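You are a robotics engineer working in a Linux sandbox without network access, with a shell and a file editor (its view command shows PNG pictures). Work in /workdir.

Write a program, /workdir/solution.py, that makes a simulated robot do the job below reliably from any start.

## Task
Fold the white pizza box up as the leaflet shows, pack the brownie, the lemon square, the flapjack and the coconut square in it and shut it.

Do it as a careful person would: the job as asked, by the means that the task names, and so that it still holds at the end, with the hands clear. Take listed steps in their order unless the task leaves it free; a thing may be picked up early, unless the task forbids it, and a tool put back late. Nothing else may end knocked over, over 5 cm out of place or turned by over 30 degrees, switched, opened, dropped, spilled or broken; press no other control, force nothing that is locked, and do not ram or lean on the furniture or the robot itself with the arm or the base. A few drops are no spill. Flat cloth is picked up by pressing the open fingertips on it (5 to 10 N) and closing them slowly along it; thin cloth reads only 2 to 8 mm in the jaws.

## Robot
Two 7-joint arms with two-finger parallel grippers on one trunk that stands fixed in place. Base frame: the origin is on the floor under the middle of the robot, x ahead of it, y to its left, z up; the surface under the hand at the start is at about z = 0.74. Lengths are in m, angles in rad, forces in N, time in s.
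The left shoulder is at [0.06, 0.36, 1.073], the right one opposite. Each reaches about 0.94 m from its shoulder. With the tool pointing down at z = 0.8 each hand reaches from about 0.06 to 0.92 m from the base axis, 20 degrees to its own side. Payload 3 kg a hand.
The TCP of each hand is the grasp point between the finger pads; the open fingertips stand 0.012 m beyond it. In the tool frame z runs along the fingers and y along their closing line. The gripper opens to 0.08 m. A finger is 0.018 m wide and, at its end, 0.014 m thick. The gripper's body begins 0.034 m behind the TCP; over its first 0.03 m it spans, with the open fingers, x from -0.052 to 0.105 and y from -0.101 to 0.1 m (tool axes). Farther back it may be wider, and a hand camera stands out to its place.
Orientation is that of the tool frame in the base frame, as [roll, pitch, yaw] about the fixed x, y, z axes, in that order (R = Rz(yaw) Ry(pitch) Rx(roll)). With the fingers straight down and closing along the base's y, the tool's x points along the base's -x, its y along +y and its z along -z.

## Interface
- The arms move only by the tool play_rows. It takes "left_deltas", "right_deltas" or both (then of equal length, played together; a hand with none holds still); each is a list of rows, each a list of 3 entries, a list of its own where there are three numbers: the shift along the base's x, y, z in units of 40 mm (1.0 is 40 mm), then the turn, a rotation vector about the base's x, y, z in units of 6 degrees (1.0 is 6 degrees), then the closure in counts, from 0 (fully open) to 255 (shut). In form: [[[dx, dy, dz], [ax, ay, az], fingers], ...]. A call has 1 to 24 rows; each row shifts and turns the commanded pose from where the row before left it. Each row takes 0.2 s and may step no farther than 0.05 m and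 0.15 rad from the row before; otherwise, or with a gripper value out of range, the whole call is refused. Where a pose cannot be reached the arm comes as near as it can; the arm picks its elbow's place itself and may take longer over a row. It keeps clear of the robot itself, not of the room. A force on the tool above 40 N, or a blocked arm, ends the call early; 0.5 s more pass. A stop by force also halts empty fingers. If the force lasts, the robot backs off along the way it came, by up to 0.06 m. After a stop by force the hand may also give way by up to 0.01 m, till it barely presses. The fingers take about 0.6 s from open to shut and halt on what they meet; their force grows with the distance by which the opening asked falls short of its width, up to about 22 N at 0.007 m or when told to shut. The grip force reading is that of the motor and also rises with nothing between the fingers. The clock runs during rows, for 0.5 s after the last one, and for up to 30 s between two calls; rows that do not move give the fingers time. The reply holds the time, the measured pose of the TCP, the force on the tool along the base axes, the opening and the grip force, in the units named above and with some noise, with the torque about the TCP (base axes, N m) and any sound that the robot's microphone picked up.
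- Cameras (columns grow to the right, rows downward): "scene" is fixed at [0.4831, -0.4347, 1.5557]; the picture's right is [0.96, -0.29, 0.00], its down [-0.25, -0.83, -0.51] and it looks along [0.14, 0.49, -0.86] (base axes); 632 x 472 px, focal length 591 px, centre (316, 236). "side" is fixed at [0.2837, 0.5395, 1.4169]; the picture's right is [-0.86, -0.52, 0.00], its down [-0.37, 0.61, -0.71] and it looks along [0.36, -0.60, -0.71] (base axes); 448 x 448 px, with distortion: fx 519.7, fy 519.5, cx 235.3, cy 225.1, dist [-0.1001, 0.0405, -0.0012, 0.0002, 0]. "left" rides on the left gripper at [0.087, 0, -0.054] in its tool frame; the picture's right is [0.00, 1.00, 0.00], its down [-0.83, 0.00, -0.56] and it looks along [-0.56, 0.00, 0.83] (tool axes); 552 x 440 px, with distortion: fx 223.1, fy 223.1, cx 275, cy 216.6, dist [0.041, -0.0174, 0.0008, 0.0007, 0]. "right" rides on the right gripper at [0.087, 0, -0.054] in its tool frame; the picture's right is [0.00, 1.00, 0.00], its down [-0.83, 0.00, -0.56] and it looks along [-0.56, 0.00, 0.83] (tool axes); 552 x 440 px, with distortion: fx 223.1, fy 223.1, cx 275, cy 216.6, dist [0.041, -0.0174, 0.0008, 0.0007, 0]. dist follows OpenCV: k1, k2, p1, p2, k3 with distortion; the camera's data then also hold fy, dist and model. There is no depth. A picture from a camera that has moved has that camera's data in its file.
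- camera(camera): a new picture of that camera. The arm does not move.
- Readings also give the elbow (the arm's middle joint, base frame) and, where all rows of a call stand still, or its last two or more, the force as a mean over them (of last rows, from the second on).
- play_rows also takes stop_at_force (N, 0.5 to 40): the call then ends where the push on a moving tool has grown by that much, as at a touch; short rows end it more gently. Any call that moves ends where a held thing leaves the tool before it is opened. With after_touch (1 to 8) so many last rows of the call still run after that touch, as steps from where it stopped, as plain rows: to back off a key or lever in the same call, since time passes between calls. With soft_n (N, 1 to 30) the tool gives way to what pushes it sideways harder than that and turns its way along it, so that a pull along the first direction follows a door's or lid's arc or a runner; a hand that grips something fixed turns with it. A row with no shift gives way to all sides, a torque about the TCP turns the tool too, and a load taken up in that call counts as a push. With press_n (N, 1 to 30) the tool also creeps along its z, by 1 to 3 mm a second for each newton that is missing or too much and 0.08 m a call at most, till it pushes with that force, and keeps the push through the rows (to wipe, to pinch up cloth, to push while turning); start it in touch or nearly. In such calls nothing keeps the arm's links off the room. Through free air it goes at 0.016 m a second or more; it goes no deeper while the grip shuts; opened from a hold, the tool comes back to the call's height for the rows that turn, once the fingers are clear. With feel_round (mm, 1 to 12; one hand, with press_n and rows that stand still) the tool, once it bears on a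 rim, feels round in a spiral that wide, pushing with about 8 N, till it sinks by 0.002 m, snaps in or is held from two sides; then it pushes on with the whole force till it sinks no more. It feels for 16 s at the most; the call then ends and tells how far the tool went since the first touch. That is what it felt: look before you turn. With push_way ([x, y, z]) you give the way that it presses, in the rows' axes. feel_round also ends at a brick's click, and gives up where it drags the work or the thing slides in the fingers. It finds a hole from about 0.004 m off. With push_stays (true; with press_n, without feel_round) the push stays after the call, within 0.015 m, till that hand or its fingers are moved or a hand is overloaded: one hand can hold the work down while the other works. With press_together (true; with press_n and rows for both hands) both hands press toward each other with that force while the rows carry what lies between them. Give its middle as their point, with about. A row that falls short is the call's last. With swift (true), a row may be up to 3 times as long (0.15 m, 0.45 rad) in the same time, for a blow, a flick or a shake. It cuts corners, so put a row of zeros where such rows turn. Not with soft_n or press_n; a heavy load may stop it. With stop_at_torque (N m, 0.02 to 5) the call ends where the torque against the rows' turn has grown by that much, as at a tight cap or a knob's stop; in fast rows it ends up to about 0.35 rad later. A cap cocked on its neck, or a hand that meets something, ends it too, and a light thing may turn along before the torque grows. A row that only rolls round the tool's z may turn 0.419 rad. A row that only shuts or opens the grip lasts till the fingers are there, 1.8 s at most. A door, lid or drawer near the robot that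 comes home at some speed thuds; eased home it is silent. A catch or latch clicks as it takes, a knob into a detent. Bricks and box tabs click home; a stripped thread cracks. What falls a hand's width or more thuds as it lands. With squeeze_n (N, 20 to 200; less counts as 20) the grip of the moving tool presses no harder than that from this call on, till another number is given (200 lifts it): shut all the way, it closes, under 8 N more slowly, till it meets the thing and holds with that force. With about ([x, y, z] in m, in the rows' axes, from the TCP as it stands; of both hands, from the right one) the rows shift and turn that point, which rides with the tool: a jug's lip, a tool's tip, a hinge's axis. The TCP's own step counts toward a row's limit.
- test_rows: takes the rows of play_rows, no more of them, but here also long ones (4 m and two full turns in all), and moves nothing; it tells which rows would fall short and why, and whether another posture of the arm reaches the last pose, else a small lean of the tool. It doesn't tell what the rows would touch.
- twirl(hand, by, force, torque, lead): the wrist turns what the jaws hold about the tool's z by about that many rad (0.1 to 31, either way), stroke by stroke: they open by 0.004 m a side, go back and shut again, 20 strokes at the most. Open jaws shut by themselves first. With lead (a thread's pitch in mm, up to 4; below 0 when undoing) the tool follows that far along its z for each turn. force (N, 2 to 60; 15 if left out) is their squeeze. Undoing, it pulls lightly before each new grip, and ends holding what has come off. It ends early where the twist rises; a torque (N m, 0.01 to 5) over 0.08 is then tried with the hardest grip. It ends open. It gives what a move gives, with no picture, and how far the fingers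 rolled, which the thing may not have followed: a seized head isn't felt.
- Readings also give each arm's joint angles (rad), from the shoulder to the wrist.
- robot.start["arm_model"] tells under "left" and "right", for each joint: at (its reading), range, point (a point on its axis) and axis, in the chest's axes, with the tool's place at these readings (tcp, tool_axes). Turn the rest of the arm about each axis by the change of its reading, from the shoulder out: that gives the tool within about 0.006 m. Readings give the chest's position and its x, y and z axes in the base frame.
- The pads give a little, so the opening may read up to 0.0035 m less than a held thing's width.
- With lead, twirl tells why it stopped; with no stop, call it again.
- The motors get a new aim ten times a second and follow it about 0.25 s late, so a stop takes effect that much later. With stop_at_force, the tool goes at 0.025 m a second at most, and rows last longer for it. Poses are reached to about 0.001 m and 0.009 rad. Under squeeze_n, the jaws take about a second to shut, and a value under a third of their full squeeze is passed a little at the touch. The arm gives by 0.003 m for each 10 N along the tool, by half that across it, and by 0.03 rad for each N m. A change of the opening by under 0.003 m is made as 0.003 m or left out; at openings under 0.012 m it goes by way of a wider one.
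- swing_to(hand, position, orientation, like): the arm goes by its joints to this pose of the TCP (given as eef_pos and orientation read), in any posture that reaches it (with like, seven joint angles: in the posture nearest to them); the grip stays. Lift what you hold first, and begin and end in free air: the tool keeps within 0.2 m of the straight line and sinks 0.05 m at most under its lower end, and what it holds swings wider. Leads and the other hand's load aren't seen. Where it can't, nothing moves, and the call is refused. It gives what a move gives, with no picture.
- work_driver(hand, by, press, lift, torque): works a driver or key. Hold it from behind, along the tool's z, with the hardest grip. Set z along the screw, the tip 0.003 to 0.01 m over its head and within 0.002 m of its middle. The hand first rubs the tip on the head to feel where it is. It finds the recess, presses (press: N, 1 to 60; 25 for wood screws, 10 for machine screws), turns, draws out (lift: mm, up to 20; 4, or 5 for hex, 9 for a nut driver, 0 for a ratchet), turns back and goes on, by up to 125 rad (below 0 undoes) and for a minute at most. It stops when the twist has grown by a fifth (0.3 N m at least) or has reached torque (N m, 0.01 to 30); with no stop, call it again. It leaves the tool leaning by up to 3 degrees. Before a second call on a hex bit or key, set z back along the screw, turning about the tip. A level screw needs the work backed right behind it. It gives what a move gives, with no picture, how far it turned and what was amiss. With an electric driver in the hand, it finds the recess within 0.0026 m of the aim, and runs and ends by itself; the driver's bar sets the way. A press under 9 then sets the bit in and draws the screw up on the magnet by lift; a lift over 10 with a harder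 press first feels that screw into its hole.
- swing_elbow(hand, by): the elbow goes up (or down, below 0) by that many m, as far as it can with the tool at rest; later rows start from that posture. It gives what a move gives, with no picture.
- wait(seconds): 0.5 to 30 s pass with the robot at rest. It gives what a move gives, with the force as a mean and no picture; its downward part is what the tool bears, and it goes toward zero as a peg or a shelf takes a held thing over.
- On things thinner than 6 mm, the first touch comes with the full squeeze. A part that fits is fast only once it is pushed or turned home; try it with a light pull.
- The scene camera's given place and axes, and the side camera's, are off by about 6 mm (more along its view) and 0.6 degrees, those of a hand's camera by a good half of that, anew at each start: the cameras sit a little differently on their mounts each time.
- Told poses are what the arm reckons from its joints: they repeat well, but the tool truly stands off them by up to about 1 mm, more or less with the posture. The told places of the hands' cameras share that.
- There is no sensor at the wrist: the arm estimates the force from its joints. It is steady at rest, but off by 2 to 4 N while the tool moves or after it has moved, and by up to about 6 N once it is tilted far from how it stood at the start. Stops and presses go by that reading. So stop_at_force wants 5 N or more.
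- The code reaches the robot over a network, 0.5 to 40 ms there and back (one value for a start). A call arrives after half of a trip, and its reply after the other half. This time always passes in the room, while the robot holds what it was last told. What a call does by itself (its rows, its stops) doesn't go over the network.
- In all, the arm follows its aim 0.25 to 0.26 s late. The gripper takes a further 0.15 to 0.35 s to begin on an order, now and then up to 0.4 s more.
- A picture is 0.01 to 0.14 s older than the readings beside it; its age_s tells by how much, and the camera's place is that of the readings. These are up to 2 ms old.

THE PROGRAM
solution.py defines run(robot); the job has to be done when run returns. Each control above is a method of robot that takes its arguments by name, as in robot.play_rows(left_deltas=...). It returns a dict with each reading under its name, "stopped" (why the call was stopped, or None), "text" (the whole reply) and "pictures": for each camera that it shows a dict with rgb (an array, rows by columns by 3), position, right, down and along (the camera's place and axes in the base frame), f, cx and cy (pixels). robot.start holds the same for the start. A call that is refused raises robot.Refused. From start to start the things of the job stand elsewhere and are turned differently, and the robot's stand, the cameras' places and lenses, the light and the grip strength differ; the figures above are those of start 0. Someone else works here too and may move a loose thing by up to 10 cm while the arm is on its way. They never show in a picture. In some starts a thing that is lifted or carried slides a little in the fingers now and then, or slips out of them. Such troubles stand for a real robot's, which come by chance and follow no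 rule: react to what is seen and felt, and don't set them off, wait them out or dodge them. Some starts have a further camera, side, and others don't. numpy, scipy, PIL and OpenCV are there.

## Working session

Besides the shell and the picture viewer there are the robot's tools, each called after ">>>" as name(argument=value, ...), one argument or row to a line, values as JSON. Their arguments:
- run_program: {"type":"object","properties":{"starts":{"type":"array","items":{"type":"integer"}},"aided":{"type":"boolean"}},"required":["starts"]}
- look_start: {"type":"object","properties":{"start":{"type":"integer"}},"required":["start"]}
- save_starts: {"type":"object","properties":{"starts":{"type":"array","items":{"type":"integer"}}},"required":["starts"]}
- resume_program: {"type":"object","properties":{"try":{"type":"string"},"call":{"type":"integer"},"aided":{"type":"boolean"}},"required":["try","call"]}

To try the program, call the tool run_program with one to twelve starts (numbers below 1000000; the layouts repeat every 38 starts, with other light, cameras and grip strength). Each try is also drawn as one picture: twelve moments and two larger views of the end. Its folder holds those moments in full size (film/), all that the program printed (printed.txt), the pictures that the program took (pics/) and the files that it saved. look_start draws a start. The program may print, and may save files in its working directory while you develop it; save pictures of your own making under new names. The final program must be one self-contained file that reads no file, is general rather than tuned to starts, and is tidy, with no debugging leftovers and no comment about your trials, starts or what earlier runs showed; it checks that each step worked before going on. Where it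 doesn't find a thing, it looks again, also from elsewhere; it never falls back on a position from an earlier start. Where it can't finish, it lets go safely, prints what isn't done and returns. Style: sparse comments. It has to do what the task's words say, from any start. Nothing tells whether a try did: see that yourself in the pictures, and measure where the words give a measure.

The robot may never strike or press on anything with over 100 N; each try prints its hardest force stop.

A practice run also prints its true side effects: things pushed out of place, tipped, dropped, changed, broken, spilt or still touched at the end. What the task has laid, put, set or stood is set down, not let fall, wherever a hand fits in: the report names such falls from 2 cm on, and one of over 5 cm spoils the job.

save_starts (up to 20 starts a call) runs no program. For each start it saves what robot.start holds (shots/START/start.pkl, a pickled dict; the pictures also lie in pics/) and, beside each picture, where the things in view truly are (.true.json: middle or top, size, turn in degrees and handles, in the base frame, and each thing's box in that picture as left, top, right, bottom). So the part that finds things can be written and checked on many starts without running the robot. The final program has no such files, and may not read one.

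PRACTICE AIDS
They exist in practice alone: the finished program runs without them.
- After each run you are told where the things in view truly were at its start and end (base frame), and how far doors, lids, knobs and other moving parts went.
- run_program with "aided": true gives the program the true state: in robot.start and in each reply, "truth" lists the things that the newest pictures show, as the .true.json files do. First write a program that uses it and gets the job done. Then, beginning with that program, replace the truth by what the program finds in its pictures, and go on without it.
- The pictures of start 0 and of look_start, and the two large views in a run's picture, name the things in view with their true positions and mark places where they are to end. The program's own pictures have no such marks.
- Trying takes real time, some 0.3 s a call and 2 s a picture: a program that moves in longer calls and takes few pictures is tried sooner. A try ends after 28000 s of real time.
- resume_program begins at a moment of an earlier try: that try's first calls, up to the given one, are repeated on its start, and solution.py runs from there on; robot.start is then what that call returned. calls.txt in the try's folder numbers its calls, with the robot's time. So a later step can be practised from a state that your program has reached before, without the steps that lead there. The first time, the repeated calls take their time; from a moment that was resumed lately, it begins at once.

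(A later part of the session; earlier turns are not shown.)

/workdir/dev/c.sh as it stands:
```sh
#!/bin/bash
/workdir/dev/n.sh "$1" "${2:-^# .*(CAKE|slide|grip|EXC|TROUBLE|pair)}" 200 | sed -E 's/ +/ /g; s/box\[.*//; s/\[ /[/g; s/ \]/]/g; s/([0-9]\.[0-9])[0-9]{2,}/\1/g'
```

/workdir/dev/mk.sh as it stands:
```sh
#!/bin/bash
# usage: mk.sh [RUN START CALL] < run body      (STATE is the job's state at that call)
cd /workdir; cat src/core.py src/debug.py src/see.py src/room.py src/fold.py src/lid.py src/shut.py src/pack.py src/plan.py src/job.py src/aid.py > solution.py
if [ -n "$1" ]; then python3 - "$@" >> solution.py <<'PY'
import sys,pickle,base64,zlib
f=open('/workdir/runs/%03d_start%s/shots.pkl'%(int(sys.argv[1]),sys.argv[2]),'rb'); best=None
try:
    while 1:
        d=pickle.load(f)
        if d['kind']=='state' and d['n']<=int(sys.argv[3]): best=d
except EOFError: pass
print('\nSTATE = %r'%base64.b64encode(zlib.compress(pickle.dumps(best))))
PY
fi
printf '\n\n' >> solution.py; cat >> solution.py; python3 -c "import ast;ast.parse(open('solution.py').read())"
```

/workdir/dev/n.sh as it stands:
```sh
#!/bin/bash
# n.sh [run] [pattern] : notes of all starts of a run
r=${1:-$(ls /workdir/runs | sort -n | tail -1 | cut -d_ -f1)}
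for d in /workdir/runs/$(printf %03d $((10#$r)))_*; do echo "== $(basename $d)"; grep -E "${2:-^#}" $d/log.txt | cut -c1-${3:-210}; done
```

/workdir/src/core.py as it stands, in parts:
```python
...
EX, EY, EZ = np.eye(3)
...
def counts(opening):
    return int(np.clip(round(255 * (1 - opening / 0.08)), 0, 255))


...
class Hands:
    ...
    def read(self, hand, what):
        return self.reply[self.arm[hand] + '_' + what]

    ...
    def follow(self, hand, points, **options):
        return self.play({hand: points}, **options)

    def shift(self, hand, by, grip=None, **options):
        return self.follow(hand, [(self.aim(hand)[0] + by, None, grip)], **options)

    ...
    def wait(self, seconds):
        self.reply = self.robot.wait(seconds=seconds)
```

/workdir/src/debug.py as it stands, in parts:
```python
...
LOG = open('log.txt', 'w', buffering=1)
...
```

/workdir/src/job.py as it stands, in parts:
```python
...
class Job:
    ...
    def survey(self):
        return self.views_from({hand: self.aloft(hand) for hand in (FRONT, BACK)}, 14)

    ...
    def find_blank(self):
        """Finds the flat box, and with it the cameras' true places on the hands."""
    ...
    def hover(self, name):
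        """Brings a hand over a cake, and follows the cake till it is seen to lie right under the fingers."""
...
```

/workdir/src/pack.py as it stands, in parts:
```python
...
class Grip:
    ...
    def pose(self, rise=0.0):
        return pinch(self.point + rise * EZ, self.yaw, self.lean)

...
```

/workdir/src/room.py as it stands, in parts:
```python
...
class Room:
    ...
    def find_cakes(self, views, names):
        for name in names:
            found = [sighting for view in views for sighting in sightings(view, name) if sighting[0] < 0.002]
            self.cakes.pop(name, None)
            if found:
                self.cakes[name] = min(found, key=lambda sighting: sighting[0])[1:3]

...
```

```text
truly, parts that move: white pizza box right front ear turns from 90 (shut) to 0 (open) degrees: -0 at the start, -0 to 160.9 on the way, 89.6 at the end; white pizza box right lid wing turns from 90 (shut) to 0 (open) degrees: 0 at the start, -0.1 to 172 on the way, 89.3 at the end; white pizza box right side turns from 90 (shut) to 0 (open) degrees: 0 at the start, -0.6 to 92 on the way, 89 at the end; white pizza box front wall turns from 90 (shut) to 0 (open) degrees: -0 at the start, -0.1 to 90.2 on the way, 89.5 at the end; white pizza box wall top turns from 90 (shut) to 0 (open) degrees: -0 at the start, -0 to 89 on the way, 80.3 at the end; white pizza box inner wall turns from 90 (shut) to 0 (open) degrees: 0 at the start, 0 to 109.5 on the way, 98.7 at the end; white pizza box lid flap turns from 90 (shut) to 0 (open) degrees: 0 at the start, -0.1 to 110.2 on the way, 89 at the end; white pizza box lid turns from 90 (shut) to 0 (open) degrees: 0 at the start, -23.3 to 90.7 on the way, 90.7 at the end

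start 47: the program ran to its end; ended at 575 s after 359 calls; force stops 0; side effects: none; picture: runs/079_start47/film.png
truly, at the start (base frame, m): white pizza box middle [0.596, -0.155, 0.741], turned 157.0 degrees; brownie middle [0.793, 0.022, 0.759], turned -92.0 degrees; white pizza box inside top [0.595, -0.156, 0.743], turned 157.0 degrees; lemon square middle [0.793, -0.06, 0.759], turned -88.0 degrees; flapjack middle [0.793, -0.142, 0.759], turned -93.0 degrees; coconut square middle [0.793, -0.224, 0.759], turned -89.0 degrees; blue lolly stick middle [0.563, 0.227, 0.797], turned -90.0 degrees; purple lolly stick middle [0.638, 0.227, 0.797], turned -90.0 degrees; orange lolly stick middle [0.563, 0.303, 0.797], turned -90.0 degrees; yellow lolly stick middle [0.638, 0.303, 0.797], turned -90.0 degrees; stick holder middle [0.638, 0.265, 0.769], turned -90.0 degrees; green lolly stick middle [0.713, 0.227, 0.797], turned -90.0 degrees; white pizza box right front ear middle [0.541, -0.01, 0.741], turned to -0.0 degrees (shut 90.0, open 0.0); red lolly stick middle [0.713, 0.303, 0.797], turned -90.0 degrees; white pizza box left lid wing middle [0.6, -0.394, 0.741], turned to 0.0 degrees (shut 90.0, open 0.0); white pizza box lid middle [0.513, -0.354, 0.741], turned to 0.0 degrees (shut 90.0, open 0.0)
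truly, at the end (base frame, m): white pizza box middle [0.514, -0.076, 0.741], turned -180.0 degrees; brownie middle [0.526, -0.128, 0.754], turned -180.0 degrees; white pizza box inside top [0.514, -0.078, 0.743], turned -180.0 degrees; lemon square middle [0.468, -0.093, 0.754], turned -90.0 degrees; flapjack middle [0.502, -0.034, 0.754], turned 0.0 degrees; coconut square middle [0.558, -0.056, 0.754], turned -90.0 degrees; white pizza box wall top middle [0.514, 0.007, 0.79], turned to 77.8 degrees (shut 90.0, open 0.0); white pizza box right front ear middle [0.461, 0.007, 0.766], turned to 89.6 degrees (shut 90.0, open 0.0); white pizza box lid flap middle [0.514, 0.0, 0.773], turned to 90.4 degrees (shut 90.0, open 0.0); white pizza box inner wall middle [0.514, 0.004, 0.767], turned to 101.1 degrees (shut 90.0, open 0.0); white pizza box lid middle [0.514, -0.082, 0.791], turned to 89.5 degrees (shut 90.0, open 0.0); white pizza box front wall middle [0.514, 0.011, 0.766], turned to 89.5 degrees (shut 90.0, open 0.0); white pizza box right lid wing middle [0.437, -0.078, 0.773], turned to 89.5 degrees (shut 90.0, open 0.0); white pizza box right back ear middle [0.459, -0.159, 0.766], turned to 91.9 degrees (shut 90.0, open 0.0); white pizza box back wall middle [0.514, -0.163, 0.766], turned to 89.3 degrees (shut 90.0, open 0.0); white pizza box right side middle [0.432, -0.077, 0.766], turned to 89.0 degrees (shut 90.0, open 0.0)
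truly, parts that move: white pizza box right front ear turns from 90 (shut) to 0 (open) degrees: -0 at the start, -0 to 161.9 on the way, 89.6 at the end; white pizza box left lid wing turns from 90 (shut) to 0 (open) degrees: 0 at the start, -0.2 to 170.2 on the way, 94 at the end; white pizza box lid turns from 90 (shut) to 0 (open) degrees: 0 at the start, -16.5 to 89.5 on the way, 89.5 at the end; white pizza box left back ear turns from 90 (shut) to 0 (open) degrees: 0 at the start, -0.1 to 163.9 on the way, 89.5 at the end; white pizza box back wall turns from 90 (shut) to 0 (open) degrees: -0 at the start, -12.7 to 90.7 on the way, 89.3 at the end; white pizza box front wall turns from 90 (shut) to 0 (open) degrees: -0 at the start, -0.2 to 90.6 on the way, 89.5 at the end; white pizza box wall top turns from 90 (shut) to 0 (open) degrees: -0 at the start, -0 to 80.3 on the way, 77.8 at the end; white pizza box inner wall turns from 90 (shut) to 0 (open) degrees: 0 at the start, 0 to 136.7 on the way, 101.1 at the end

start 42: the program ran to its end; ended at 600 s after 427 calls; force stops 1, the hardest at 40 N; side effects: none; picture: runs/079_start42/film.png
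truly, at the start (base frame, m): white pizza box middle [0.633, 0.098, 0.741], turned 148.0 degrees; brownie middle [0.84, 0.051, 0.759], turned -90.0 degrees; white pizza box inside top [0.632, 0.097, 0.743], turned 148.0 degrees; lemon square middle [0.842, -0.03, 0.759], turned -86.0 degrees; flapjack middle [0.844, -0.112, 0.759], turned -92.0 degrees; coconut square middle [0.847, -0.194, 0.759], turned -88.0 degrees; blue lolly stick middle [0.613, 0.327, 0.797], turned -90.0 degrees; purple lolly stick middle [0.688, 0.327, 0.797], turned -90.0 degrees; orange lolly stick middle [0.613, 0.403, 0.797], turned -90.0 degrees; yellow lolly stick middle [0.688, 0.403, 0.797], turned -90.0 degrees; green lolly stick middle [0.763, 0.327, 0.797], turned -90.0 degrees; stick holder middle [0.688, 0.365, 0.769], turned -90.0 degrees; white pizza box right front ear middle [0.605, 0.25, 0.741], turned to -0.0 degrees (shut 90.0, open 0.0); red lolly stick middle [0.763, 0.403, 0.797], turned -90.0 degrees; white pizza box lid flap middle [0.463, -0.169, 0.741], turned to 0.0 degrees (shut 90.0, open 0.0); white pizza box wall top middle [0.707, 0.215, 0.741], turned to -0.0 degrees (shut 90.0, open 0.0)
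truly, at the end (base frame, m): white pizza box middle [0.586, -0.015, 0.741], turned 180.0 degrees; brownie middle [0.595, -0.062, 0.754], turned 179.0 degrees; white pizza box inside top [0.586, -0.017, 0.743], turned 180.0 degrees; lemon square middle [0.54, -0.033, 0.754], turned -90.0 degrees; flapjack middle [0.574, 0.029, 0.754], turned 0.0 degrees; coconut square middle [0.632, 0.005, 0.754], turned -90.0 degrees; white pizza box wall top middle [0.587, 0.069, 0.79], turned to 87.2 degrees (shut 90.0, open 0.0); white pizza box lid flap middle [0.587, 0.061, 0.774], turned to 89.1 degrees (shut 90.0, open 0.0); white pizza box right front ear middle [0.534, 0.069, 0.766], turned to 89.6 degrees (shut 90.0, open 0.0); white pizza box lid middle [0.586, -0.022, 0.792], turned to 90.4 degrees (shut 90.0, open 0.0); white pizza box front wall middle [0.587, 0.072, 0.766], turned to 89.4 degrees (shut 90.0, open 0.0); white pizza box inner wall middle [0.587, 0.065, 0.766], turned to 91.9 degrees (shut 90.0, open 0.0); white pizza box right back ear middle [0.531, -0.098, 0.766], turned to 89.4 degrees (shut 90.0, open 0.0); white pizza box right lid wing middle [0.509, -0.018, 0.773], turned to 89.5 degrees (shut 90.0, open 0.0); white pizza box back wall middle [0.586, -0.102, 0.766], turned to 88.1 degrees (shut 90.0, open 0.0); white pizza box right side middle [0.504, -0.015, 0.766], turned to 89.0 degrees (shut 90.0, open 0.0)
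truly, parts that move: white pizza box right front ear turns from 90 (shut) to 0 (open) degrees: -0 at the start, -0 to 161.3 on the way, 89.6 at the end; white pizza box lid flap turns from 90 (shut) to 0 (open) degrees: 0 at the start, -0.1 to 109 on the way, 89.1 at the end; white pizza box wall top turns from 90 (shut) to 0 (open) degrees: -0 at the start, -0 to 87.9 on the way, 87.2 at the end; white pizza box inner wall turns from 90 (shut) to 0 (open) degrees: -0 at the start, -0 to 107.6 on the way, 91.9 at the end; white pizza box front wall turns from 90 (shut) to 0 (open) degrees: -0 at the start, -0 to 90.4 on the way, 89.4 at the end; white pizza box lid turns from 90 (shut) to 0 (open) degrees: -0 at the start, -25.4 to 90.4 on the way, 90.4 at the end; white pizza box left lid wing turns from 90 (shut) to 0 (open) degrees: 0 at the start, -0.4 to 169.3 on the way, 93.5 at the end; white pizza box right lid wing turns from 90 (shut) to 0 (open) degrees: 0 at the start, -0.1 to 172 on the way, 89.5 at the end

start 50: the program ran to its end; ended at 539 s after 364 calls; force stops 0; side effects: none; picture: runs/079_start50/film.png
truly, at the start (base frame, m): white pizza box middle [0.67, 0.044, 0.741], turned 174.0 degrees; brownie middle [0.841, 0.038, 0.759], turned -94.0 degrees; white pizza box inside top [0.669, 0.042, 0.743], turned 174.0 degrees; lemon square middle [0.838, -0.044, 0.759], turned -90.0 degrees; flapjack middle [0.835, -0.125, 0.759], turned -95.0 degrees; coconut square middle [0.832, -0.207, 0.759], turned -92.0 degrees; blue lolly stick middle [0.613, 0.277, 0.797], turned -90.0 degrees; orange lolly stick middle [0.613, 0.353, 0.797], turned -90.0 degrees; purple lolly stick middle [0.688, 0.277, 0.797],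 turned -90.0 degrees; yellow lolly stick middle [0.688, 0.353, 0.797], turned -90.0 degrees; white pizza box right front ear middle [0.577, 0.167, 0.741], turned to -0.0 degrees (shut 90.0, open 0.0); stick holder middle [0.688, 0.315, 0.769], turned -90.0 degrees; green lolly stick middle [0.763, 0.277, 0.797], turned -90.0 degrees; white pizza box inner wall middle [0.687, 0.208, 0.741], turned to 0.0 degrees (shut 90.0, open 0.0); white pizza box wall top middle [0.684, 0.181, 0.741], turned to -0.0 degrees (shut 90.0, open 0.0); white pizza box front wall middle [0.681, 0.154, 0.741], turned to -0.0 degrees (shut 90.0, open 0.0)
truly, at the end (base frame, m): white pizza box middle [0.58, -0.031, 0.741], turned 179.0 degrees; brownie middle [0.589, -0.08, 0.754], turned 179.0 degrees; white pizza box inside top [0.58, -0.033, 0.743], turned 179.0 degrees; lemon square middle [0.534, -0.048, 0.754], turned -91.0 degrees; flapjack middle [0.567, 0.012, 0.754], turned -1.0 degrees; coconut square middle [0.626, -0.012, 0.754], turned -92.0 degrees; white pizza box wall top middle [0.581, 0.052, 0.79], turned to 82.2 degrees (shut 90.0, open 0.0); white pizza box right front ear middle [0.528, 0.053, 0.766], turned to 89.6 degrees (shut 90.0, open 0.0); white pizza box lid flap middle [0.581, 0.045, 0.771], turned to 89.6 degrees (shut 90.0, open 0.0); white pizza box inner wall middle [0.581, 0.049, 0.767], turned to 96.9 degrees (shut 90.0, open 0.0); white pizza box front wall middle [0.581, 0.056, 0.766], turned to 89.4 degrees (shut 90.0, open 0.0); white pizza box lid middle [0.58, -0.037, 0.79], turned to 90.3 degrees (shut 90.0, open 0.0); white pizza box right back ear middle [0.523, -0.112, 0.766], turned to 92.8 degrees (shut 90.0, open 0.0); white pizza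 box right lid wing middle [0.502, -0.032, 0.772], turned to 89.5 degrees (shut 90.0, open 0.0); white pizza box back wall middle [0.578, -0.118, 0.766], turned to 89.2 degrees (shut 90.0, open 0.0); white pizza box right side middle [0.498, -0.03, 0.766], turned to 89.0 degrees (shut 90.0, open 0.0)
truly, parts that move: white pizza box right front ear turns from 90 (shut) to 0 (open) degrees: -0 at the start, -0 to 162.4 on the way, 89.6 at the end; white pizza box inner wall turns from 90 (shut) to 0 (open) degrees: 0 at the start, 0 to 108.2 on the way, 96.9 at the end; white pizza box wall top turns from 90 (shut) to 0 (open) degrees: -0 at the start, -0 to 82.5 on the way, 82.2 at the end; white pizza box front wall turns from 90 (shut) to 0 (open) degrees: -0 at the start, -0.1 to 90.2 on the way, 89.4 at the end; white pizza box lid flap turns from 90 (shut) to 0 (open) degrees: 0 at the start, -0.1 to 111 on the way, 89.6 at the end; white pizza box lid turns from 90 (shut) to 0 (open) degrees: 0 at the start, -23.7 to 90.3 on the way, 90.3 at the end; white pizza box right lid wing turns from 90 (shut) to 0 (open) degrees: 0 at the start, -0.1 to 172 on the way, 89.5 at the end; white pizza box back wall turns from 90 (shut) to 0 (open) degrees: -0 at the start, -12.6 to 90.7 on the way, 89.2 at the end
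```

```bash
cd /workdir; dev/c.sh 79 '^# .*(EXC|LOST|TROUBLE|blocked)' | cut -c1-220; grep -h '^# there' runs/079_*/log.txt | awk '{printf "%.2f ", $3/$4}'; echo; grep -h 'slide' runs/079_*/log.txt | grep '^#' | sed -E 's/.*slide //; s/box.*//; s/ +/ /g' | tr '\n' ' '
```

```text
== 079_start39
# 332 TROUBLE the coconut square is not firmly in the hand 
# 357 TROUBLE the coconut square is not firmly in the hand 
== 079_start40
# 250 TROUBLE stopped in row 15 (left hand): the held thing left the tool; the commanded pose is now the measured one 
== 079_start41
== 079_start42
# 21 TROUBLE fold_ear right hand out of reach, approached as far as the arm can: row 4 (row 4: the arm would meet the other arm; short by 0.0 m and 0.0 rad) 
# 271 TROUBLE stopped in row 15 (right hand): the held thing left the tool; the commanded pose is now the measured one 
# 307 TROUBLE the flapjack is not where it was 
# 342 TROUBLE stopped in row 14 (right hand): the held thing left the tool; the commanded pose is now the measured one 
# 373 TROUBLE stopped in row 13 (right hand): the held thing left the tool; the commanded pose is now the measured one 
== 079_start47
== 079_start48
# 329 TROUBLE stopped in row 14 (right hand): the held thing left the tool; the commanded pose is now the measured one 
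== 079_start49
# 294 TROUBLE the coconut square is not firmly in the hand 
== 079_start50
== 079_start52
# 367 TROUBLE shut_lid stopped in row 1 (left hand): the force on the tool passed its limit at 40 N (the readings are from after the stop); the commanded pose is now the measured one 
== 079_start55
# 295 TROUBLE stopped in row 14 (right hand): the held thing left the tool; the commanded pose is now the measured one 
== 079_start63
# 201 TROUBLE fold_rim stopped in row 2 (left hand): the force on the tool passed its limit at 40 N (the readings are from after the stop); the commanded pose is now the measured one 
# 218 TROUBLE right hand out of reach, approached as far as the arm can: row 1 (row 1: the arm would meet the other arm; short by 0.0 m and 0.0 rad) 
# 246 TROUBLE left hand out of reach, approached as far as the arm can: row 21 (row 21: the arm would meet the other arm; short by 0.0 m and 0.0 rad) 
# 276 TROUBLE left hand out of reach, approached as far as the arm can: row 21 (row 21: the arm would meet the other arm; short by 0.0 m and 0.0 rad) 
# 304 TROUBLE left hand out of reach, approached as far as the arm can: row 21 (row 21: the arm would meet the other arm; short by 0.0 m and 0.07 rad) 
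# 332 TROUBLE left hand out of reach, approached as far as the arm can: row 21 (row 21: the arm would meet the other arm; short by 0.0 m and 0.07 rad) 
# 361 TROUBLE left hand out of reach, approached as far as the arm can: row 21 (row 21: the arm would meet the other arm; short by 0.0 m and 0.07 rad) 
# 390 TROUBLE left hand out of reach, approached as far as the arm can: row 21 (row 21: the arm is stretched; short by 0.0 m and 0.07 rad) 
# 419 TROUBLE left hand out of reach, approached as far as the arm can: row 21 (row 21: the arm would meet the other arm; short by 0.0 m and 0.07 rad) 
# EXC [('1807', 'run'), ('1727', 'fold'), ('1688', 'pack'), ('1517', 'tries')] <run_path>.Trouble: the brownie is not in the box
== 079_start66
# 253 TROUBLE the lemon square is not firmly in the hand 
0.98 0.96 0.44 0.79 0.96 0.87 0.74 0.84 0.98 0.95 0.45 0.82 0.98 0.96 0.75 0.57 0.80 0.96 0.96 0.43 0.82 0.94 0.96 0.86 0.82 0.88 0.99 0.89 0.74 0.94 0.96 0.52 0.83 0.98 0.94 0.85 0.84 0.93 0.96 0.42 0.82 0.96 0.97 0.70 0.85 
[-1. -1.]  [0. 1.]  [ 1. -1.]  [3. 0.]  [ 0. -1.]  [0. 0.]  [ 0. 10.]  [2. 9.]  [ 1. -1.]  [2. 0.]  [-2. 0.]  [-4. 5.]  [1. 0.]  [-1. -1.]  [ 1. -1.]  [ 3. -1.]  [-2. -1.]  [-1. -1.]  [-3. 2.]  [-1. 0.]  [ 3. -2.]  [ 5. -1.]  [ 1. -1.]  [0. 1.]  [ 0. -1.]  [1. 1.]  [-3. 1.]  [-4. 2.]  [ 0. -1.]  [ 3. -1.]  [-1. 5.]  None  [0. 0.]  [3. 0.]  [1. 0.]  [1. 1.]  [-2. 1.]  [-2. 4.]  [ 2. -1.]  [0. 1.]  [0. 0.]  [3. 1.]  [0. 0.]  [1. 0.]  [ 0. -1.]  [-1. 2.]  [ 1. -2.]  [ 3. -2.]  [-2. -1.]  [ 0. -1.]  [-1. 0.]  [1. 0.]  [-2. 2.]  [-4. 2.]  [0. 1.]  [1. 1.]  [-1. 0.]  [-3. 2.]  [-3. 12.]  [-2. 0.]  [0. 0.]  [-1. 1.]  [-2. 2.]  [0. 0.]  [1. 2.]  [-1. 0.]  [0. 2.]  [ 0. -3.]  [ 0. -1.]  [-3. -2.]  [-3. 0.]  [0. 0.]  [ 1. -1.]  [-1. 0.]  [0. 0.]  [0. 0.]  [0. 1.]  [-3. 0.]  [-1.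 -1.]  [ 0. -2.]  [ 2. -1.]  [ 0. -1.]  [2. 0.]  [0. 0.]  [ 2. -1.]  [-2. 2.]  [-2. 2.]  [-3. 1.]  [-3. 2.]  [-2. 3.]  [-2. 2.]  [-2. 2.]  [1. 0.]  [3. 0.]  [1. 8.]  [ 2. -1.]  [1. 1.]  [-2. 1.]  [-2. 3.]  [-1. 2.]  [-1. 3.]  
```

```bash
cd /workdir; f(){ awk -v a=$2 -v b=$3 '{n=($1=="#")?$2:$1} n+0>=a && n+0<=b' runs/079_start$1/log.txt | sed -E 's/ +/ /g; s/box\[.*//; s/\[ /[/g; s/ \]/]/g; s/\([fb] z[^)]*\)//' | grep -vE 'pair|views_from|take_turn|LOOK' | cut -c1-170; }; echo 42; f 42 262 300;  echo 48; f 48 322 345; echo 55; f 55 288 312; echo 40; f 40 243 270
```

```text
42
262 400s take_cake/move_cake B[256.7 -13.7 14.8] e[0.3 0. 0.2] F[-1.2 -1.1 0.7] o46.2  
263 401s take_cake/move_cake B[256.6 -14.1 26.1] e[0.2 -0.4 -0.5] F[-0.4 1.2 -1.4] o46.2  
# 264 slide [0. -1.] 
# 264 CAKE lemon at [257. -14.7 30.] tilt 0 hand [256.6 -14.1 26.1]
265 406s carry_cake/move_cake B[-46.9 -19.1 83.1] e[-0.3 -1.1 -0.9] F[1.5 0.7 -1.] o46.6  
# 266 slide [3. -1.] 
# 266 CAKE lemon at [-46. -19.3 85.] tilt 18 hand [-46.9 -19.1 83.1]
267 407s set_cake_down/move_cake B[-46. -19.3 83.] e[-0.8 -1.3 -1.] F[0.7 0.9 -1.] o46.6  
268 408s ease_down/set_cake_down B[-45.6 -19.1 35.3] e[-0.3 -1.1 -0.7] F[-0.4 -1.6 0.3] o46.6  
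269 411s ease_down/set_cake_down B[-47.1 -19.4 15.7] e[0. 0. 0.] F[0.5 -0.8 2.1] o46.2  stopped in row 15 (right hand): the held thing left the tool; the commanded pose i
270 412s let_cake_go/move_cake B[-47.1 -19.4 15.4] e[0. 0. -0.3] F[-0.1 -1.2 0.9] o55.2  
271 413s let_cake_go/move_cake B[-47.5 -19. 74.9] e[-0.2 0.2 -0.] F[0.6 0.2 -1.1] o55.2  
# 271 TROUBLE stopped in row 15 (right hand): the held thing left the tool; the commanded pose is now the measured one 
272 415s withdraw/pack B[-47.1 -19. 99.9] e[0.2 -0. -0.] F[1.2 -1.7 -0.4] o55.2  
284 425s hover/move_cake B[163.8 -93.6 123.] e[0.3 -0.1 -0.1] F[-0.7 -1.7 -0.4] o63.0  
# 285 CAKE flapj at [258.2 -95. 19.] tilt 0 err [4.9 -0.1 -2.] 0 misfit 0.3
289 427s hover/move_cake B[263.8 -95.1 42.7] e[-0.2 0.1 -0.2] F[0.3 -0.9 -1.5] o63.0  
# 290 CAKE flapj at [258.2 -95. 19.] tilt 0 err [2. 0.1 -1.1] 1 misfit 0.7
294 428s hover/move_cake B[261.1 -95.3 43.8] e[-0.1 -0.1 -0.1] F[1.3 -0.3 -1.6] o63.0  
# 294 grip flapjack back hand -1 10 [-14. 42. 1000.] 
295 430s take_cake/move_cake B[261.8 -95.3 13.9] e[0.2 -0.1 -0.1] F[-1.1 -0.4 0.3] o63.0  
296 431s take_cake/move_cake B[261.9 -95.2 14.3] e[0.6 -0.2 0.2] F[0.3 -0.2 -0.9] o46.0  
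297 432s take_cake/move_cake B[260.9 -94.8 26.7] e[-0.4 0.2 0.6] F[-0.3 -0.7 -2.2] o44.6  
# 298 slide [-1. 5.] 
# 298 CAKE flapj at [257.2 -95. 27.] tilt 0 hand [260.9 -94.8 26.7]
299 437s carry_cake/move_cake B[-13.8 43.3 80.3] e[0.2 -0.4 0.3] F[1.6 -1.1 0.1] o45.8  
# 300 slide None 
# 300 CAKE flapj at [257.2 -95. 19.] tilt 0 hand [-13.8 43.3 80.3]
48
# 322 slide [-1. 0.] 
# 322 CAKE cocon at [256.9 -101.7 31.] tilt 0 hand [257.4 -100.9 26.2]
323 446s carry_cake/move_cake B[46.5 20. 81.4] e[0.1 0. -0.5] F[0.8 -0.2 0.1] o46.8  
# 324 slide [1. 0.] 
# 324 CAKE cocon at [47.1 20. 85.] tilt 14 hand [46.5 20. 81.4]
325 447s set_cake_down/move_cake B[46.7 20.2 81.5] e[0.2 0.2 -0.4] F[0.5 -0.2 0.1] o46.6  
326 449s ease_down/set_cake_down B[46.3 19.9 34.] e[-0.2 -0.1 0.1] F[0.2 -0.2 -0.4] o46.6  
327 452s ease_down/set_cake_down B[46.1 19.9 14.4] e[0. 0. 0.] F[-0.6 -0.3 1.8] o46.1  stopped in row 14 (right hand): the held thing left the tool; the commanded pose is
328 453s let_cake_go/move_cake B[46.2 19.8 14.3] e[0.1 -0.1 -0.1] F[-0.5 -0.5 1.9] o55.1  
329 454s let_cake_go/move_cake B[46.3 19.3 74.5] e[0.1 -0.3 -0.2] F[1.3 -1.2 0.5] o55.1  
# 329 TROUBLE stopped in row 14 (right hand): the held thing left the tool; the commanded pose is now the measured one 
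330 456s withdraw/pack B[46.1 19.5 100.2] e[-0.1 0.1 0.1] F[0.3 -0.2 0.] o55.1  
341 469s raise_lid/attempt B[-76.1 -240. 26.5] e[-0.3 0. 0.3] F[0.4 0. 0.9] o30.5 F[82.3 51.7 32.5] e[0. -0.1 0.3] F[0.9 -0.1 0.6] o30.0 
342 470s take_card/raise_lid B[-76.2 -240.7 25.9] e[-0.7 -0.7 -0.1] F[-0.3 -0. 0.9] o2.4 F[82.4 51.9 31.6] e[0.2 -0.1 -0.4] F[0.5 0.2 0.8] o2.8 
343 471s raise_lid/attempt F[82.5 51.9 31.6] e[0.3 -0.1 3.6] F[-2.9 2.1 9.6] o2.8  
344 474s raise_lid/attempt B[-76.7 -131.5 149.2] e[-1.2 -2.2 -1.6] F[-1.5 -3.7 -1.9] o2.6  
# 344 raised 
345 476s raise_lid/attempt B[-75.9 -202.7 105.1] e[-0.4 -0.8 -0.4] F[2.6 -3. 0.3] o29.8  
55
# 288 slide [0. -2.] 
# 288 CAKE lemon at [259.2 -55.2 30.] tilt 0 hand [261.4 -55.4 25.4]
289 433s carry_cake/move_cake B[-45.1 -18.5 80.2] e[-0.8 -0.5 0.2] F[0.3 -1.2 0.1] o46.9  
# 290 slide [2. -1.] 
# 290 CAKE lemon at [-47. -18.7 84.] tilt 10 hand [-45.1 -18.5 80.2]
291 434s set_cake_down/move_cake B[-44.9 -18.6 80.1] e[-1. -0.6 0.1] F[-0.1 -1.3 0.1] o46.9  
292 435s ease_down/set_cake_down B[-44.6 -18.2 31.3] e[-0.7 -0.2 -0.7] F[-0.8 0.1 0.6] o46.8  
293 438s ease_down/set_cake_down B[-44.7 -18.5 12.7] e[0. 0. 0.] F[-0.2 -0.4 1.8] o46.1  stopped in row 14 (right hand): the held thing left the tool; the commanded pose 
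294 439s let_cake_go/move_cake B[-44.7 -18.5 12.6] e[-0. -0. -0.1] F[-0.1 -0.1 1.5] o55.3  
295 441s let_cake_go/move_cake B[-44.5 -18.5 74.7] e[0.1 -0. -0.1] F[-0.7 -0.2 0.2] o55.3  
# 295 TROUBLE stopped in row 14 (right hand): the held thing left the tool; the commanded pose is now the measured one 
296 442s withdraw/pack B[-44.2 -18.5 100.4] e[0.1 -0. 0.2] F[0.8 -0.8 0.5] o55.3  
308 456s hover/move_cake B[159. -138.1 123.1] e[0.1 -0.4 0.1] F[-0.3 -0.3 1.8] o63.1  
# 309 CAKE flapj at [253.6 -137.6 19.] tilt 0 err [5. 0.8 -2.] 1 misfit 0.3
312 458s hover/move_cake B[259.3 -137. 42.5] e[0.1 0.1 -0.2] F[-0.7 -2.3 -0.3] o63.1  
40
# 243 slide [-2. 0.] 
# 243 CAKE brown at [284.1 125.3 30.] tilt 0 hand [280.5 125.4 26.2]
244 379s carry_cake/move_cake F[9.5 -48.2 86.2] e[-0.5 0.1 -0.1] F[0.5 0.5 1.3] o46.5  
# 245 slide [-4. 5.] 
# 245 CAKE brown at [9.8 -52.2 85.] tilt 23 hand [9.5 -48.2 86.2]
246 380s set_cake_down/move_cake F[10. -45.3 89.5] e[-0. 0.1 -0.3] F[1.4 -0.4 0.8] o46.5  
247 381s ease_down/set_cake_down F[10.4 -44.7 41.7] e[0.4 0.7 -0.1] F[1.2 -0.1 1.1] o46.7  
248 384s ease_down/set_cake_down F[9.2 -43.6 21.2] e[0. 0. 0.] F[0.3 1. 1.7] o46.2  stopped in row 15 (left hand): the held thing left the tool; the commanded pose is now
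249 385s let_cake_go/move_cake F[9.1 -43.6 21.2] e[-0.1 0. 0.] F[0.3 0.7 1.3] o55.3  
250 386s let_cake_go/move_cake F[9.2 -43.6 75.2] e[0. -0. 0.1] F[1.1 -0. 1.] o55.3  
# 250 TROUBLE stopped in row 15 (left hand): the held thing left the tool; the commanded pose is now the measured one 
251 388s withdraw/pack F[9.3 -42.9 99.5] e[0.1 0.3 -0.2] F[0.8 0.3 0.4] o55.3  
```

```bash
cd /workdir; for d in runs/079_*; do echo $d; grep -E 'take_cake|^# [0-9]+ (slide|grip)' $d/log.txt | sed -E 's/ +/ /g; s/box\[.*//; s/\[ /[/g; s/ \]/]/g; s/\([fb] z[^)]*\)//' | awk '/grip/{printf "\n%s %s %s %s %s %s: ", $2,$4,$(NF-6),$(NF-5),$(NF-4),$(NF-3)} /take_cake/{printf "%s ", $NF} /slide/{printf "%s %s ", $4,$5}'; echo; done | grep -v '^$' | cut -c1-110
```

```text
runs/079_start39
243 brownie front hand -2 14: o63.0 o47.0 o47.3 [-1. -1.] [0. 1.] 
277 lemon back hand 2 14: o62.8 o46.5 o47.0 [1. -1.] [3. 0.] 
305 flapjack back hand -3 5: o63.0 o47.0 o47.3 [0. -1.] [0. 0.] 
326 coconut back hand 1 0: o63.5 o40.0 o46.5 [0. 10.] 
351 coconut back hand 0 0: o63.0 o46.2 o47.3 [2. 9.] 
377 coconut back hand 0 0: o62.5 o46.5 o46.7 [1. -1.] [2. 0.] 
runs/079_start40
239 brownie front hand -5 22: o63.0 o46.5 o46.2 [-2. 0.] [-4. 5.] 
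305 lemon front hand -182 -38: o63.0 o45.2 o45.2 [1. 0.] [-1. -1.] 
367 flapjack back hand 172 -38: o63.0 o45.0 o45.0 [1. -1.] [3. -1.] 
403 coconut back hand -4 18: o63.3 o44.7 o44.7 [-2. -1.] [-1. -1.] 
runs/079_start41
228 brownie back hand 3 5: o63.5 o44.8 o44.8 [-3. 2.] [-1. 0.] 
249 lemon back hand 7 0: o63.1 o46.4 o46.4 [3. -2.] [5. -1.] 
270 flapjack back hand 1 0: o62.7 o46.7 o46.7 [1. -1.] [0. 1.] 
292 coconut back hand 5 0: o63.1 o46.0 o46.0 [0. -1.] [1. 1.] 
runs/079_start42
226 brownie front hand 0 14: o62.6 one o44.8 [-3. 1.] [-4. 2.] 
260 lemon back hand 4 18: o62.8 o46.2 o46.2 [0. -1.] [3. -1.] 
294 flapjack back hand -1 10: o63.0 o46.0 o44.6 [-1. 5.] None  
331 flapjack back hand -1 10: o62.8 o46.0 o46.0 [0. 0.] [3. 0.] 
362 coconut back hand 2 5: o63.0 o46.4 o46.4 [1. 0.] [1. 1.] 
runs/079_start47
235 brownie front hand -1 5: o62.7 o46.6 o46.7 [-2. 1.] [-2. 4.] 
258 lemon back hand 3 0: o62.7 o46.7 o46.9 [2. -1.] [0. 1.] 
279 flapjack back hand -3 0: o62.7 o46.7 o46.7 [0. 0.] [3. 1.] 
301 coconut back hand 0 0: o63.2 o45.2 o45.1 [0. 0.] [1. 0.] 
runs/079_start48
219 brownie front hand -1 5: o63.0 o46.6 o46.9 [0. -1.] [-1. 2.] 
247 lemon front hand 2 14: o62.6 o46.2 o46.3 [1. -2.] [3. -2.] 
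287 flapjack front hand -3 25: o63.5 o44.9 o44.8 [-2. -1.] [0. -1.] 
318 coconut back hand 0 14: o62.6 o46.0 o46.3 [-1. 0.] [1. 0.] 
runs/079_start49
221 brownie back hand 3 0: o63.5 o45.0 o45.0 [-2. 2.] [-4. 2.] 
244 lemon back hand -1 0: o63.3 o46.9 o47.3 [0. 1.] [1. 1.] 
267 flapjack front hand 4 0: o62.7 o46.7 o47.3 [-1. 0.] [-3. 2.] 
288 coconut front hand 1 0: o63.3 o44.3 o46.5 [-3. 12.] 
314 coconut front hand 0 0: o63.1 o47.1 o47.1 [-2. 0.] [0. 0.] 
runs/079_start50
227 brownie front hand -4 18: o62.5 o46.0 o46.0 [-1. 1.] [-2. 2.] 
260 lemon back hand 0 14: o63.1 o46.4 o46.5 [0. 0.] [1. 2.] 
285 flapjack back hand -5 5: o63.5 one o45.0 [-1. 0.] [0. 2.] 
307 coconut back hand -1 0: o62.9 o46.2 o46.5 [0. -3.] [0. -1.] 
runs/079_start52
262 brownie front hand -8 10: o63.0 o44.7 o44.8 [-3. -2.] [-3. 0.] 
283 lemon front hand -9 0: o62.8 o46.0 o46.0 [0. 0.] [1. -1.] 
304 flapjack front hand -6 0: o63.0 o45.0 o44.8 [-1. 0.] [0. 0.] 
325 coconut front hand -6 0: o62.9 one o45.2 [0. 0.] [0. 1.] 
runs/079_start55
257 brownie back hand -6 22: o63.1 o44.7 o44.6 [-3. 0.] [-1. -1.] 
284 lemon back hand -2 10: o62.7 o46.9 o46.9 [0. -2.] [2. -1.] 
316 flapjack back hand -7 5: o63.1 o45.2 o45.2 [0. -1.] [2. 0.] 
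339 coconut back hand -3 0: o63.2 o45.0 o44.9 [0. 0.] [2. -1.] 
runs/079_start63
236 brownie front hand -2 0: o62.9 o46.7 o47.0 [-2. 2.] 
266 brownie front hand -2 0: o62.9 one o45.1 [-2. 2.] 
294 brownie front hand -3 0: o62.9 o45.9 o46.2 [-3. 1.] 
321 brownie front hand -3 0: o63.5 o45.9 o45.9 [-3. 2.] 
351 brownie front hand -4 0: o62.9 o45.1 o45.4 [-2. 3.] 
379 brownie front hand -4 0: o62.9 o45.1 o45.6 [-2. 2.] 
409 brownie front hand -4 0: o62.9 o44.8 o44.8 [-2. 2.] 
runs/079_start66
224 brownie back hand 3 0: o62.6 o45.8 o45.8 [1. 0.] [3. 0.] 
247 lemon back hand -1 0: o62.9 o39.8 o46.8 [1. 8.] 
272 lemon back hand -1 0: o62.6 o46.1 o46.1 [2. -1.] [1. 1.] 
294 flapjack front hand 5 0: o62.4 o45.1 o45.1 [-2. 1.] [-2. 3.] 
315 coconut front hand 1 0: o62.9 o45.8 o46.3 [-1. 2.] [-1. 3.] 
```

```bash
cd /workdir; ls runs | sed 's/_.*//' | uniq | tr '\n' ' '; grep -l -i -E 'dent|broken|squash' runs/*/printed.txt runs/*/*.txt 2>/dev/null | sort -u | head; ls runs/079_start39; sed -n '325,332p' runs/079_start39/calls.txt | cut -c1-250
```

```text
003 004 005 006 007 008 009 010 011 012 013 014 015 016 017 018 019 020 021 022 023 024 025 026 027 028 029 030 031 032 033 034 035 036 037 038 039 040 041 042 043 044 045 046 047 048 049 050 051 052 053 054 055 056 057 058 059 060 061 062 063 064 065 066 067 068 069 070 071 072 073 074 075 076 077 078 079 calls.txt
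film
film.png
log.txt
pics
printed.txt
shots.pkl
solution.py
325 480.3 s test_rows
326 481.0 s play_rows
327 482.1 s play_rows
328 483.4 s play_rows
329 484.3 s play_rows
330 484.3 s camera
331 485.5 s play_rows
332 486.6 s play_rows
```

```bash
cd /workdir; dev/mk.sh <<'EOF'
@guarded
def run(j):
    j.find_blank()
    j.room.find_cakes(j.survey(), j.unpacked)
    h = j.hands
    g = j.hover('coconut square')
    h.follow(g.hand, [g.pose(r) for r in (0.015, 0.005, 0)], free=True)
    for pre, ask in [(63, 46)]*8 + [(55, 46)]*8 + [(63, 47)]*5 + [(63, 45)]*5 + [(63, 44)]*5 + [(63, 46)]*3:
        h.follow(g.hand, [(*g.pose(), counts(pre/1000))])
        out = []
        t = h.reply['t']
        h.follow(g.hand, [(*g.pose(), counts(ask/1000))])
        for k in range(4):
            out.append('%.1f:%.1f/%.1f' % (h.reply['t']-t, h.read(g.hand, 'opening')*1000, h.read(g.hand, 'grasp_force')))
            h.wait(0.5)
        print('# G', pre, ask, *out, file=LOG)
    h.follow(g.hand, [(*g.pose(), counts(0.063))])
    h.shift(g.hand, 0.1*EZ)
EOF
```

```text
(no output)
```

>>> run_program(
  starts=[39],
  aided=true,
)

```text
start 39: the program ran to its end; ended at 247 s after 231 calls; force stops 0; side effects: none; picture: runs/080_start39/film.png
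truly, at the start (base frame, m): white pizza box middle [0.644, 0.006, 0.741], turned -174.0 degrees; brownie middle [0.836, 0.047, 0.759], turned -92.0 degrees; white pizza box inside top [0.644, 0.004, 0.743], turned -174.0 degrees; lemon square middle [0.836, -0.035, 0.759], turned -88.0 degrees; flapjack middle [0.836, -0.117, 0.759], turned -93.0 degrees; coconut square middle [0.836, -0.199, 0.759], turned -90.0 degrees; blue lolly stick middle [0.613, 0.227, 0.797], turned -90.0 degrees; purple lolly stick middle [0.688, 0.227, 0.797], turned -90.0 degrees; orange lolly stick middle [0.613, 0.303, 0.797], turned -90.0 degrees; yellow lolly stick middle [0.688, 0.303, 0.797], turned -90.0 degrees; green lolly stick middle [0.763, 0.227, 0.797], turned -90.0 degrees; stick holder middle [0.688, 0.265, 0.769], turned -90.0 degrees; red lolly stick middle [0.763, 0.303, 0.797], turned -90.0 degrees; white pizza box inner wall middle [0.628, 0.17, 0.741], turned to 0.0 degrees (shut 90.0, open 0.0); white pizza box wall top middle [0.63, 0.144, 0.741], turned to -0.0 degrees (shut 90.0, open 0.0); white pizza box front wall middle [0.633, 0.116, 0.741], turned to -0.0 degrees (shut 90.0, open 0.0)
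truly, at the end (base frame, m): white pizza box middle [0.644, 0.006, 0.741], turned -174.0 degrees; brownie middle [0.836, 0.047, 0.759], turned -92.0 degrees; white pizza box inside top [0.644, 0.004, 0.743], turned -174.0 degrees; lemon square middle [0.836, -0.035, 0.759], turned -88.0 degrees; flapjack middle [0.836, -0.117, 0.759], turned -93.0 degrees; coconut square middle [0.837, -0.199, 0.759], turned -90.0 degrees; white pizza box left lid wing middle [0.761, -0.203, 0.741], turned to 0.0 degrees (shut 90.0, open 0.0); narrow platter middle [0.836, -0.076, 0.744], turned -90.0 degrees; white pizza box left back ear middle [0.76, -0.093, 0.741], turned to 0.0 degrees (shut 90.0, open 0.0); box leaflet middle [1.003, -0.111, 0.873], turned -90.0 degrees; white pizza box lid middle [0.666, -0.209, 0.741], turned to 0.0 degrees (shut 90.0, open 0.0); white pizza box lid flap middle [0.676, -0.31, 0.741], turned to 0.0 degrees (shut 90.0, open 0.0); white pizza box back wall middle [0.655, -0.104, 0.741], turned to -0.0 degrees (shut 90.0, open 0.0); orange lolly stick middle [0.613, 0.303, 0.797], turned -90.0 degrees; white pizza box left side middle [0.749, 0.017, 0.741], turned to 0.0 degrees (shut 90.0, open 0.0); blue lolly stick middle [0.613, 0.227, 0.797], turned -90.0 degrees
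truly, parts that move: white pizza box inner wall turns from 90 (shut) to 0 (open) degrees: 0 at the start, 0 to 0 on the way, 0 at the end; white pizza box wall top turns from 90 (shut) to 0 (open) degrees: -0 at the start, -0 to -0 on the way, -0 at the end; white pizza box front wall turns from 90 (shut) to 0 (open) degrees: -0 at the start, -0 to -0 on the way, -0 at the end; white pizza box right lid wing turns from 90 (shut) to 0 (open) degrees: 0 at the start, 0 to 0 on the way, 0 at the end; white pizza box lid flap turns from 90 (shut) to 0 (open) degrees: 0 at the start, 0 to 0 on the way, 0 at the end; white pizza box lid turns from 90 (shut) to 0 (open) degrees: 0 at the start, 0 to 0 on the way, 0 at the end; white pizza box back wall turns from 90 (shut) to 0 (open) degrees: -0 at the start, -0 to -0 on the way, -0 at the end; white pizza box left lid wing turns from 90 (shut) to 0 (open) degrees: 0 at the start, 0 to 0 on the way, 0 at the end
```

```bash
cd /workdir; grep -E '^# (G|EXC)' runs/080_start39/log.txt
```

```text
# G 63 46 0.9:46.5/0.8 1.9:46.2/0.6 2.9:46.5/1.1 3.9:46.2/0.6
# G 63 46 0.9:46.0/1.3 1.9:46.2/1.5 2.9:46.0/0.7 3.9:46.2/1.1
# G 63 46 1.0:46.5/1.1 2.0:46.5/0.8 3.0:46.5/0.7 4.0:46.5/1.4
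# G 63 46 1.1:44.7/3.9 2.2:46.7/0.2 3.2:45.2/18.3 4.2:46.0/1.1
# G 63 46 1.1:45.0/2.1 2.1:44.7/1.1 3.1:44.7/0.8 4.2:44.7/0.9
# G 63 46 1.1:46.2/1.5 2.1:46.2/1.8 3.1:46.2/1.9 4.1:46.0/0.3
# G 63 46 1.2:44.5/3.0 2.2:47.5/0.5 3.2:41.3/9.7 4.2:46.7/1.6
# G 63 46 1.1:46.0/1.0 2.2:46.0/1.4 3.2:46.2/1.2 4.2:46.0/0.8
# G 55 46 0.9:46.5/1.5 1.9:46.2/0.3 3.0:46.5/1.0 4.0:46.5/1.2
# G 55 46 1.1:45.2/1.0 2.1:45.0/1.0 3.1:45.0/0.8 4.1:45.0/1.4
# G 55 46 0.9:46.5/0.9 1.9:46.5/0.8 2.9:46.5/1.0 3.9:46.5/1.2
# G 55 46 1.2:45.2/0.6 2.3:45.2/1.1 3.3:45.2/1.1 4.3:45.2/0.8
# G 55 46 2.1:45.7/0.1 3.1:46.5/1.3 4.1:46.5/1.9 5.2:46.2/1.6
# G 55 46 0.9:45.2/4.6 1.9:47.0/0.0 2.9:47.0/1.2 3.9:40.8/9.2
# G 55 46 1.5:46.0/0.8 2.5:46.2/1.2 3.5:46.2/1.5 4.5:46.0/1.1
# G 55 46 1.1:47.0/1.8 2.2:46.7/0.5 3.2:46.5/0.9 4.2:46.7/1.2
# G 63 47 1.3:45.5/0.8 2.3:45.5/1.1 3.3:45.5/1.5 4.4:45.5/1.1
# G 63 47 1.3:45.5/1.1 2.3:45.7/1.3 3.3:45.5/1.2 4.3:45.5/1.8
# G 63 47 1.1:47.5/1.6 2.1:47.5/1.4 3.1:47.3/1.3 4.1:47.8/2.4
# G 63 47 1.2:47.8/2.3 2.2:47.5/1.5 3.2:47.5/1.5 4.2:47.5/2.0
# G 63 47 1.1:45.7/2.4 2.2:45.2/1.4 3.2:45.5/1.3 4.2:45.5/1.5
# G 63 45 1.3:38.7/8.3 2.3:45.7/2.1 3.4:45.5/1.3 4.4:45.2/1.4
# G 63 45 1.1:45.7/3.1 2.1:45.5/1.9 3.1:45.0/1.3 4.1:45.2/2.1
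# G 63 45 1.1:45.7/2.6 2.1:46.0/2.7 3.1:45.5/2.8 4.1:45.5/2.9
# G 63 45 1.1:45.5/2.6 2.1:45.5/2.2 3.1:46.0/3.9 4.1:45.5/2.5
# G 63 45 1.0:44.0/5.3 2.0:45.7/1.4 3.0:45.7/2.1 4.0:46.2/3.0
# G 63 44 1.1:43.7/5.9 2.1:44.2/1.2 3.1:45.0/3.3 4.2:45.2/3.5
# G 63 44 1.1:45.7/3.6 2.1:45.2/2.6 3.1:45.2/2.9 4.1:45.2/2.9
# G 63 44 1.1:44.2/3.1 2.1:44.0/3.4 3.1:44.0/3.0 4.1:44.0/2.4
# G 63 44 0.9:45.5/3.4 1.9:45.5/2.4 2.9:45.5/2.7 3.9:45.5/3.4
# G 63 44 1.6:44.0/1.5 2.6:45.0/3.7 3.6:44.7/3.1 4.6:45.0/2.5
# G 63 46 1.2:46.2/1.6 2.2:46.5/2.2 3.2:46.5/1.6 4.2:46.5/1.5
# G 63 46 1.4:45.2/3.3 2.4:45.5/4.2 3.4:45.2/3.3 4.4:45.0/2.7
# G 63 46 1.1:47.0/1.8 2.1:47.0/1.1 3.2:47.0/1.6 4.2:47.0/2.2
```

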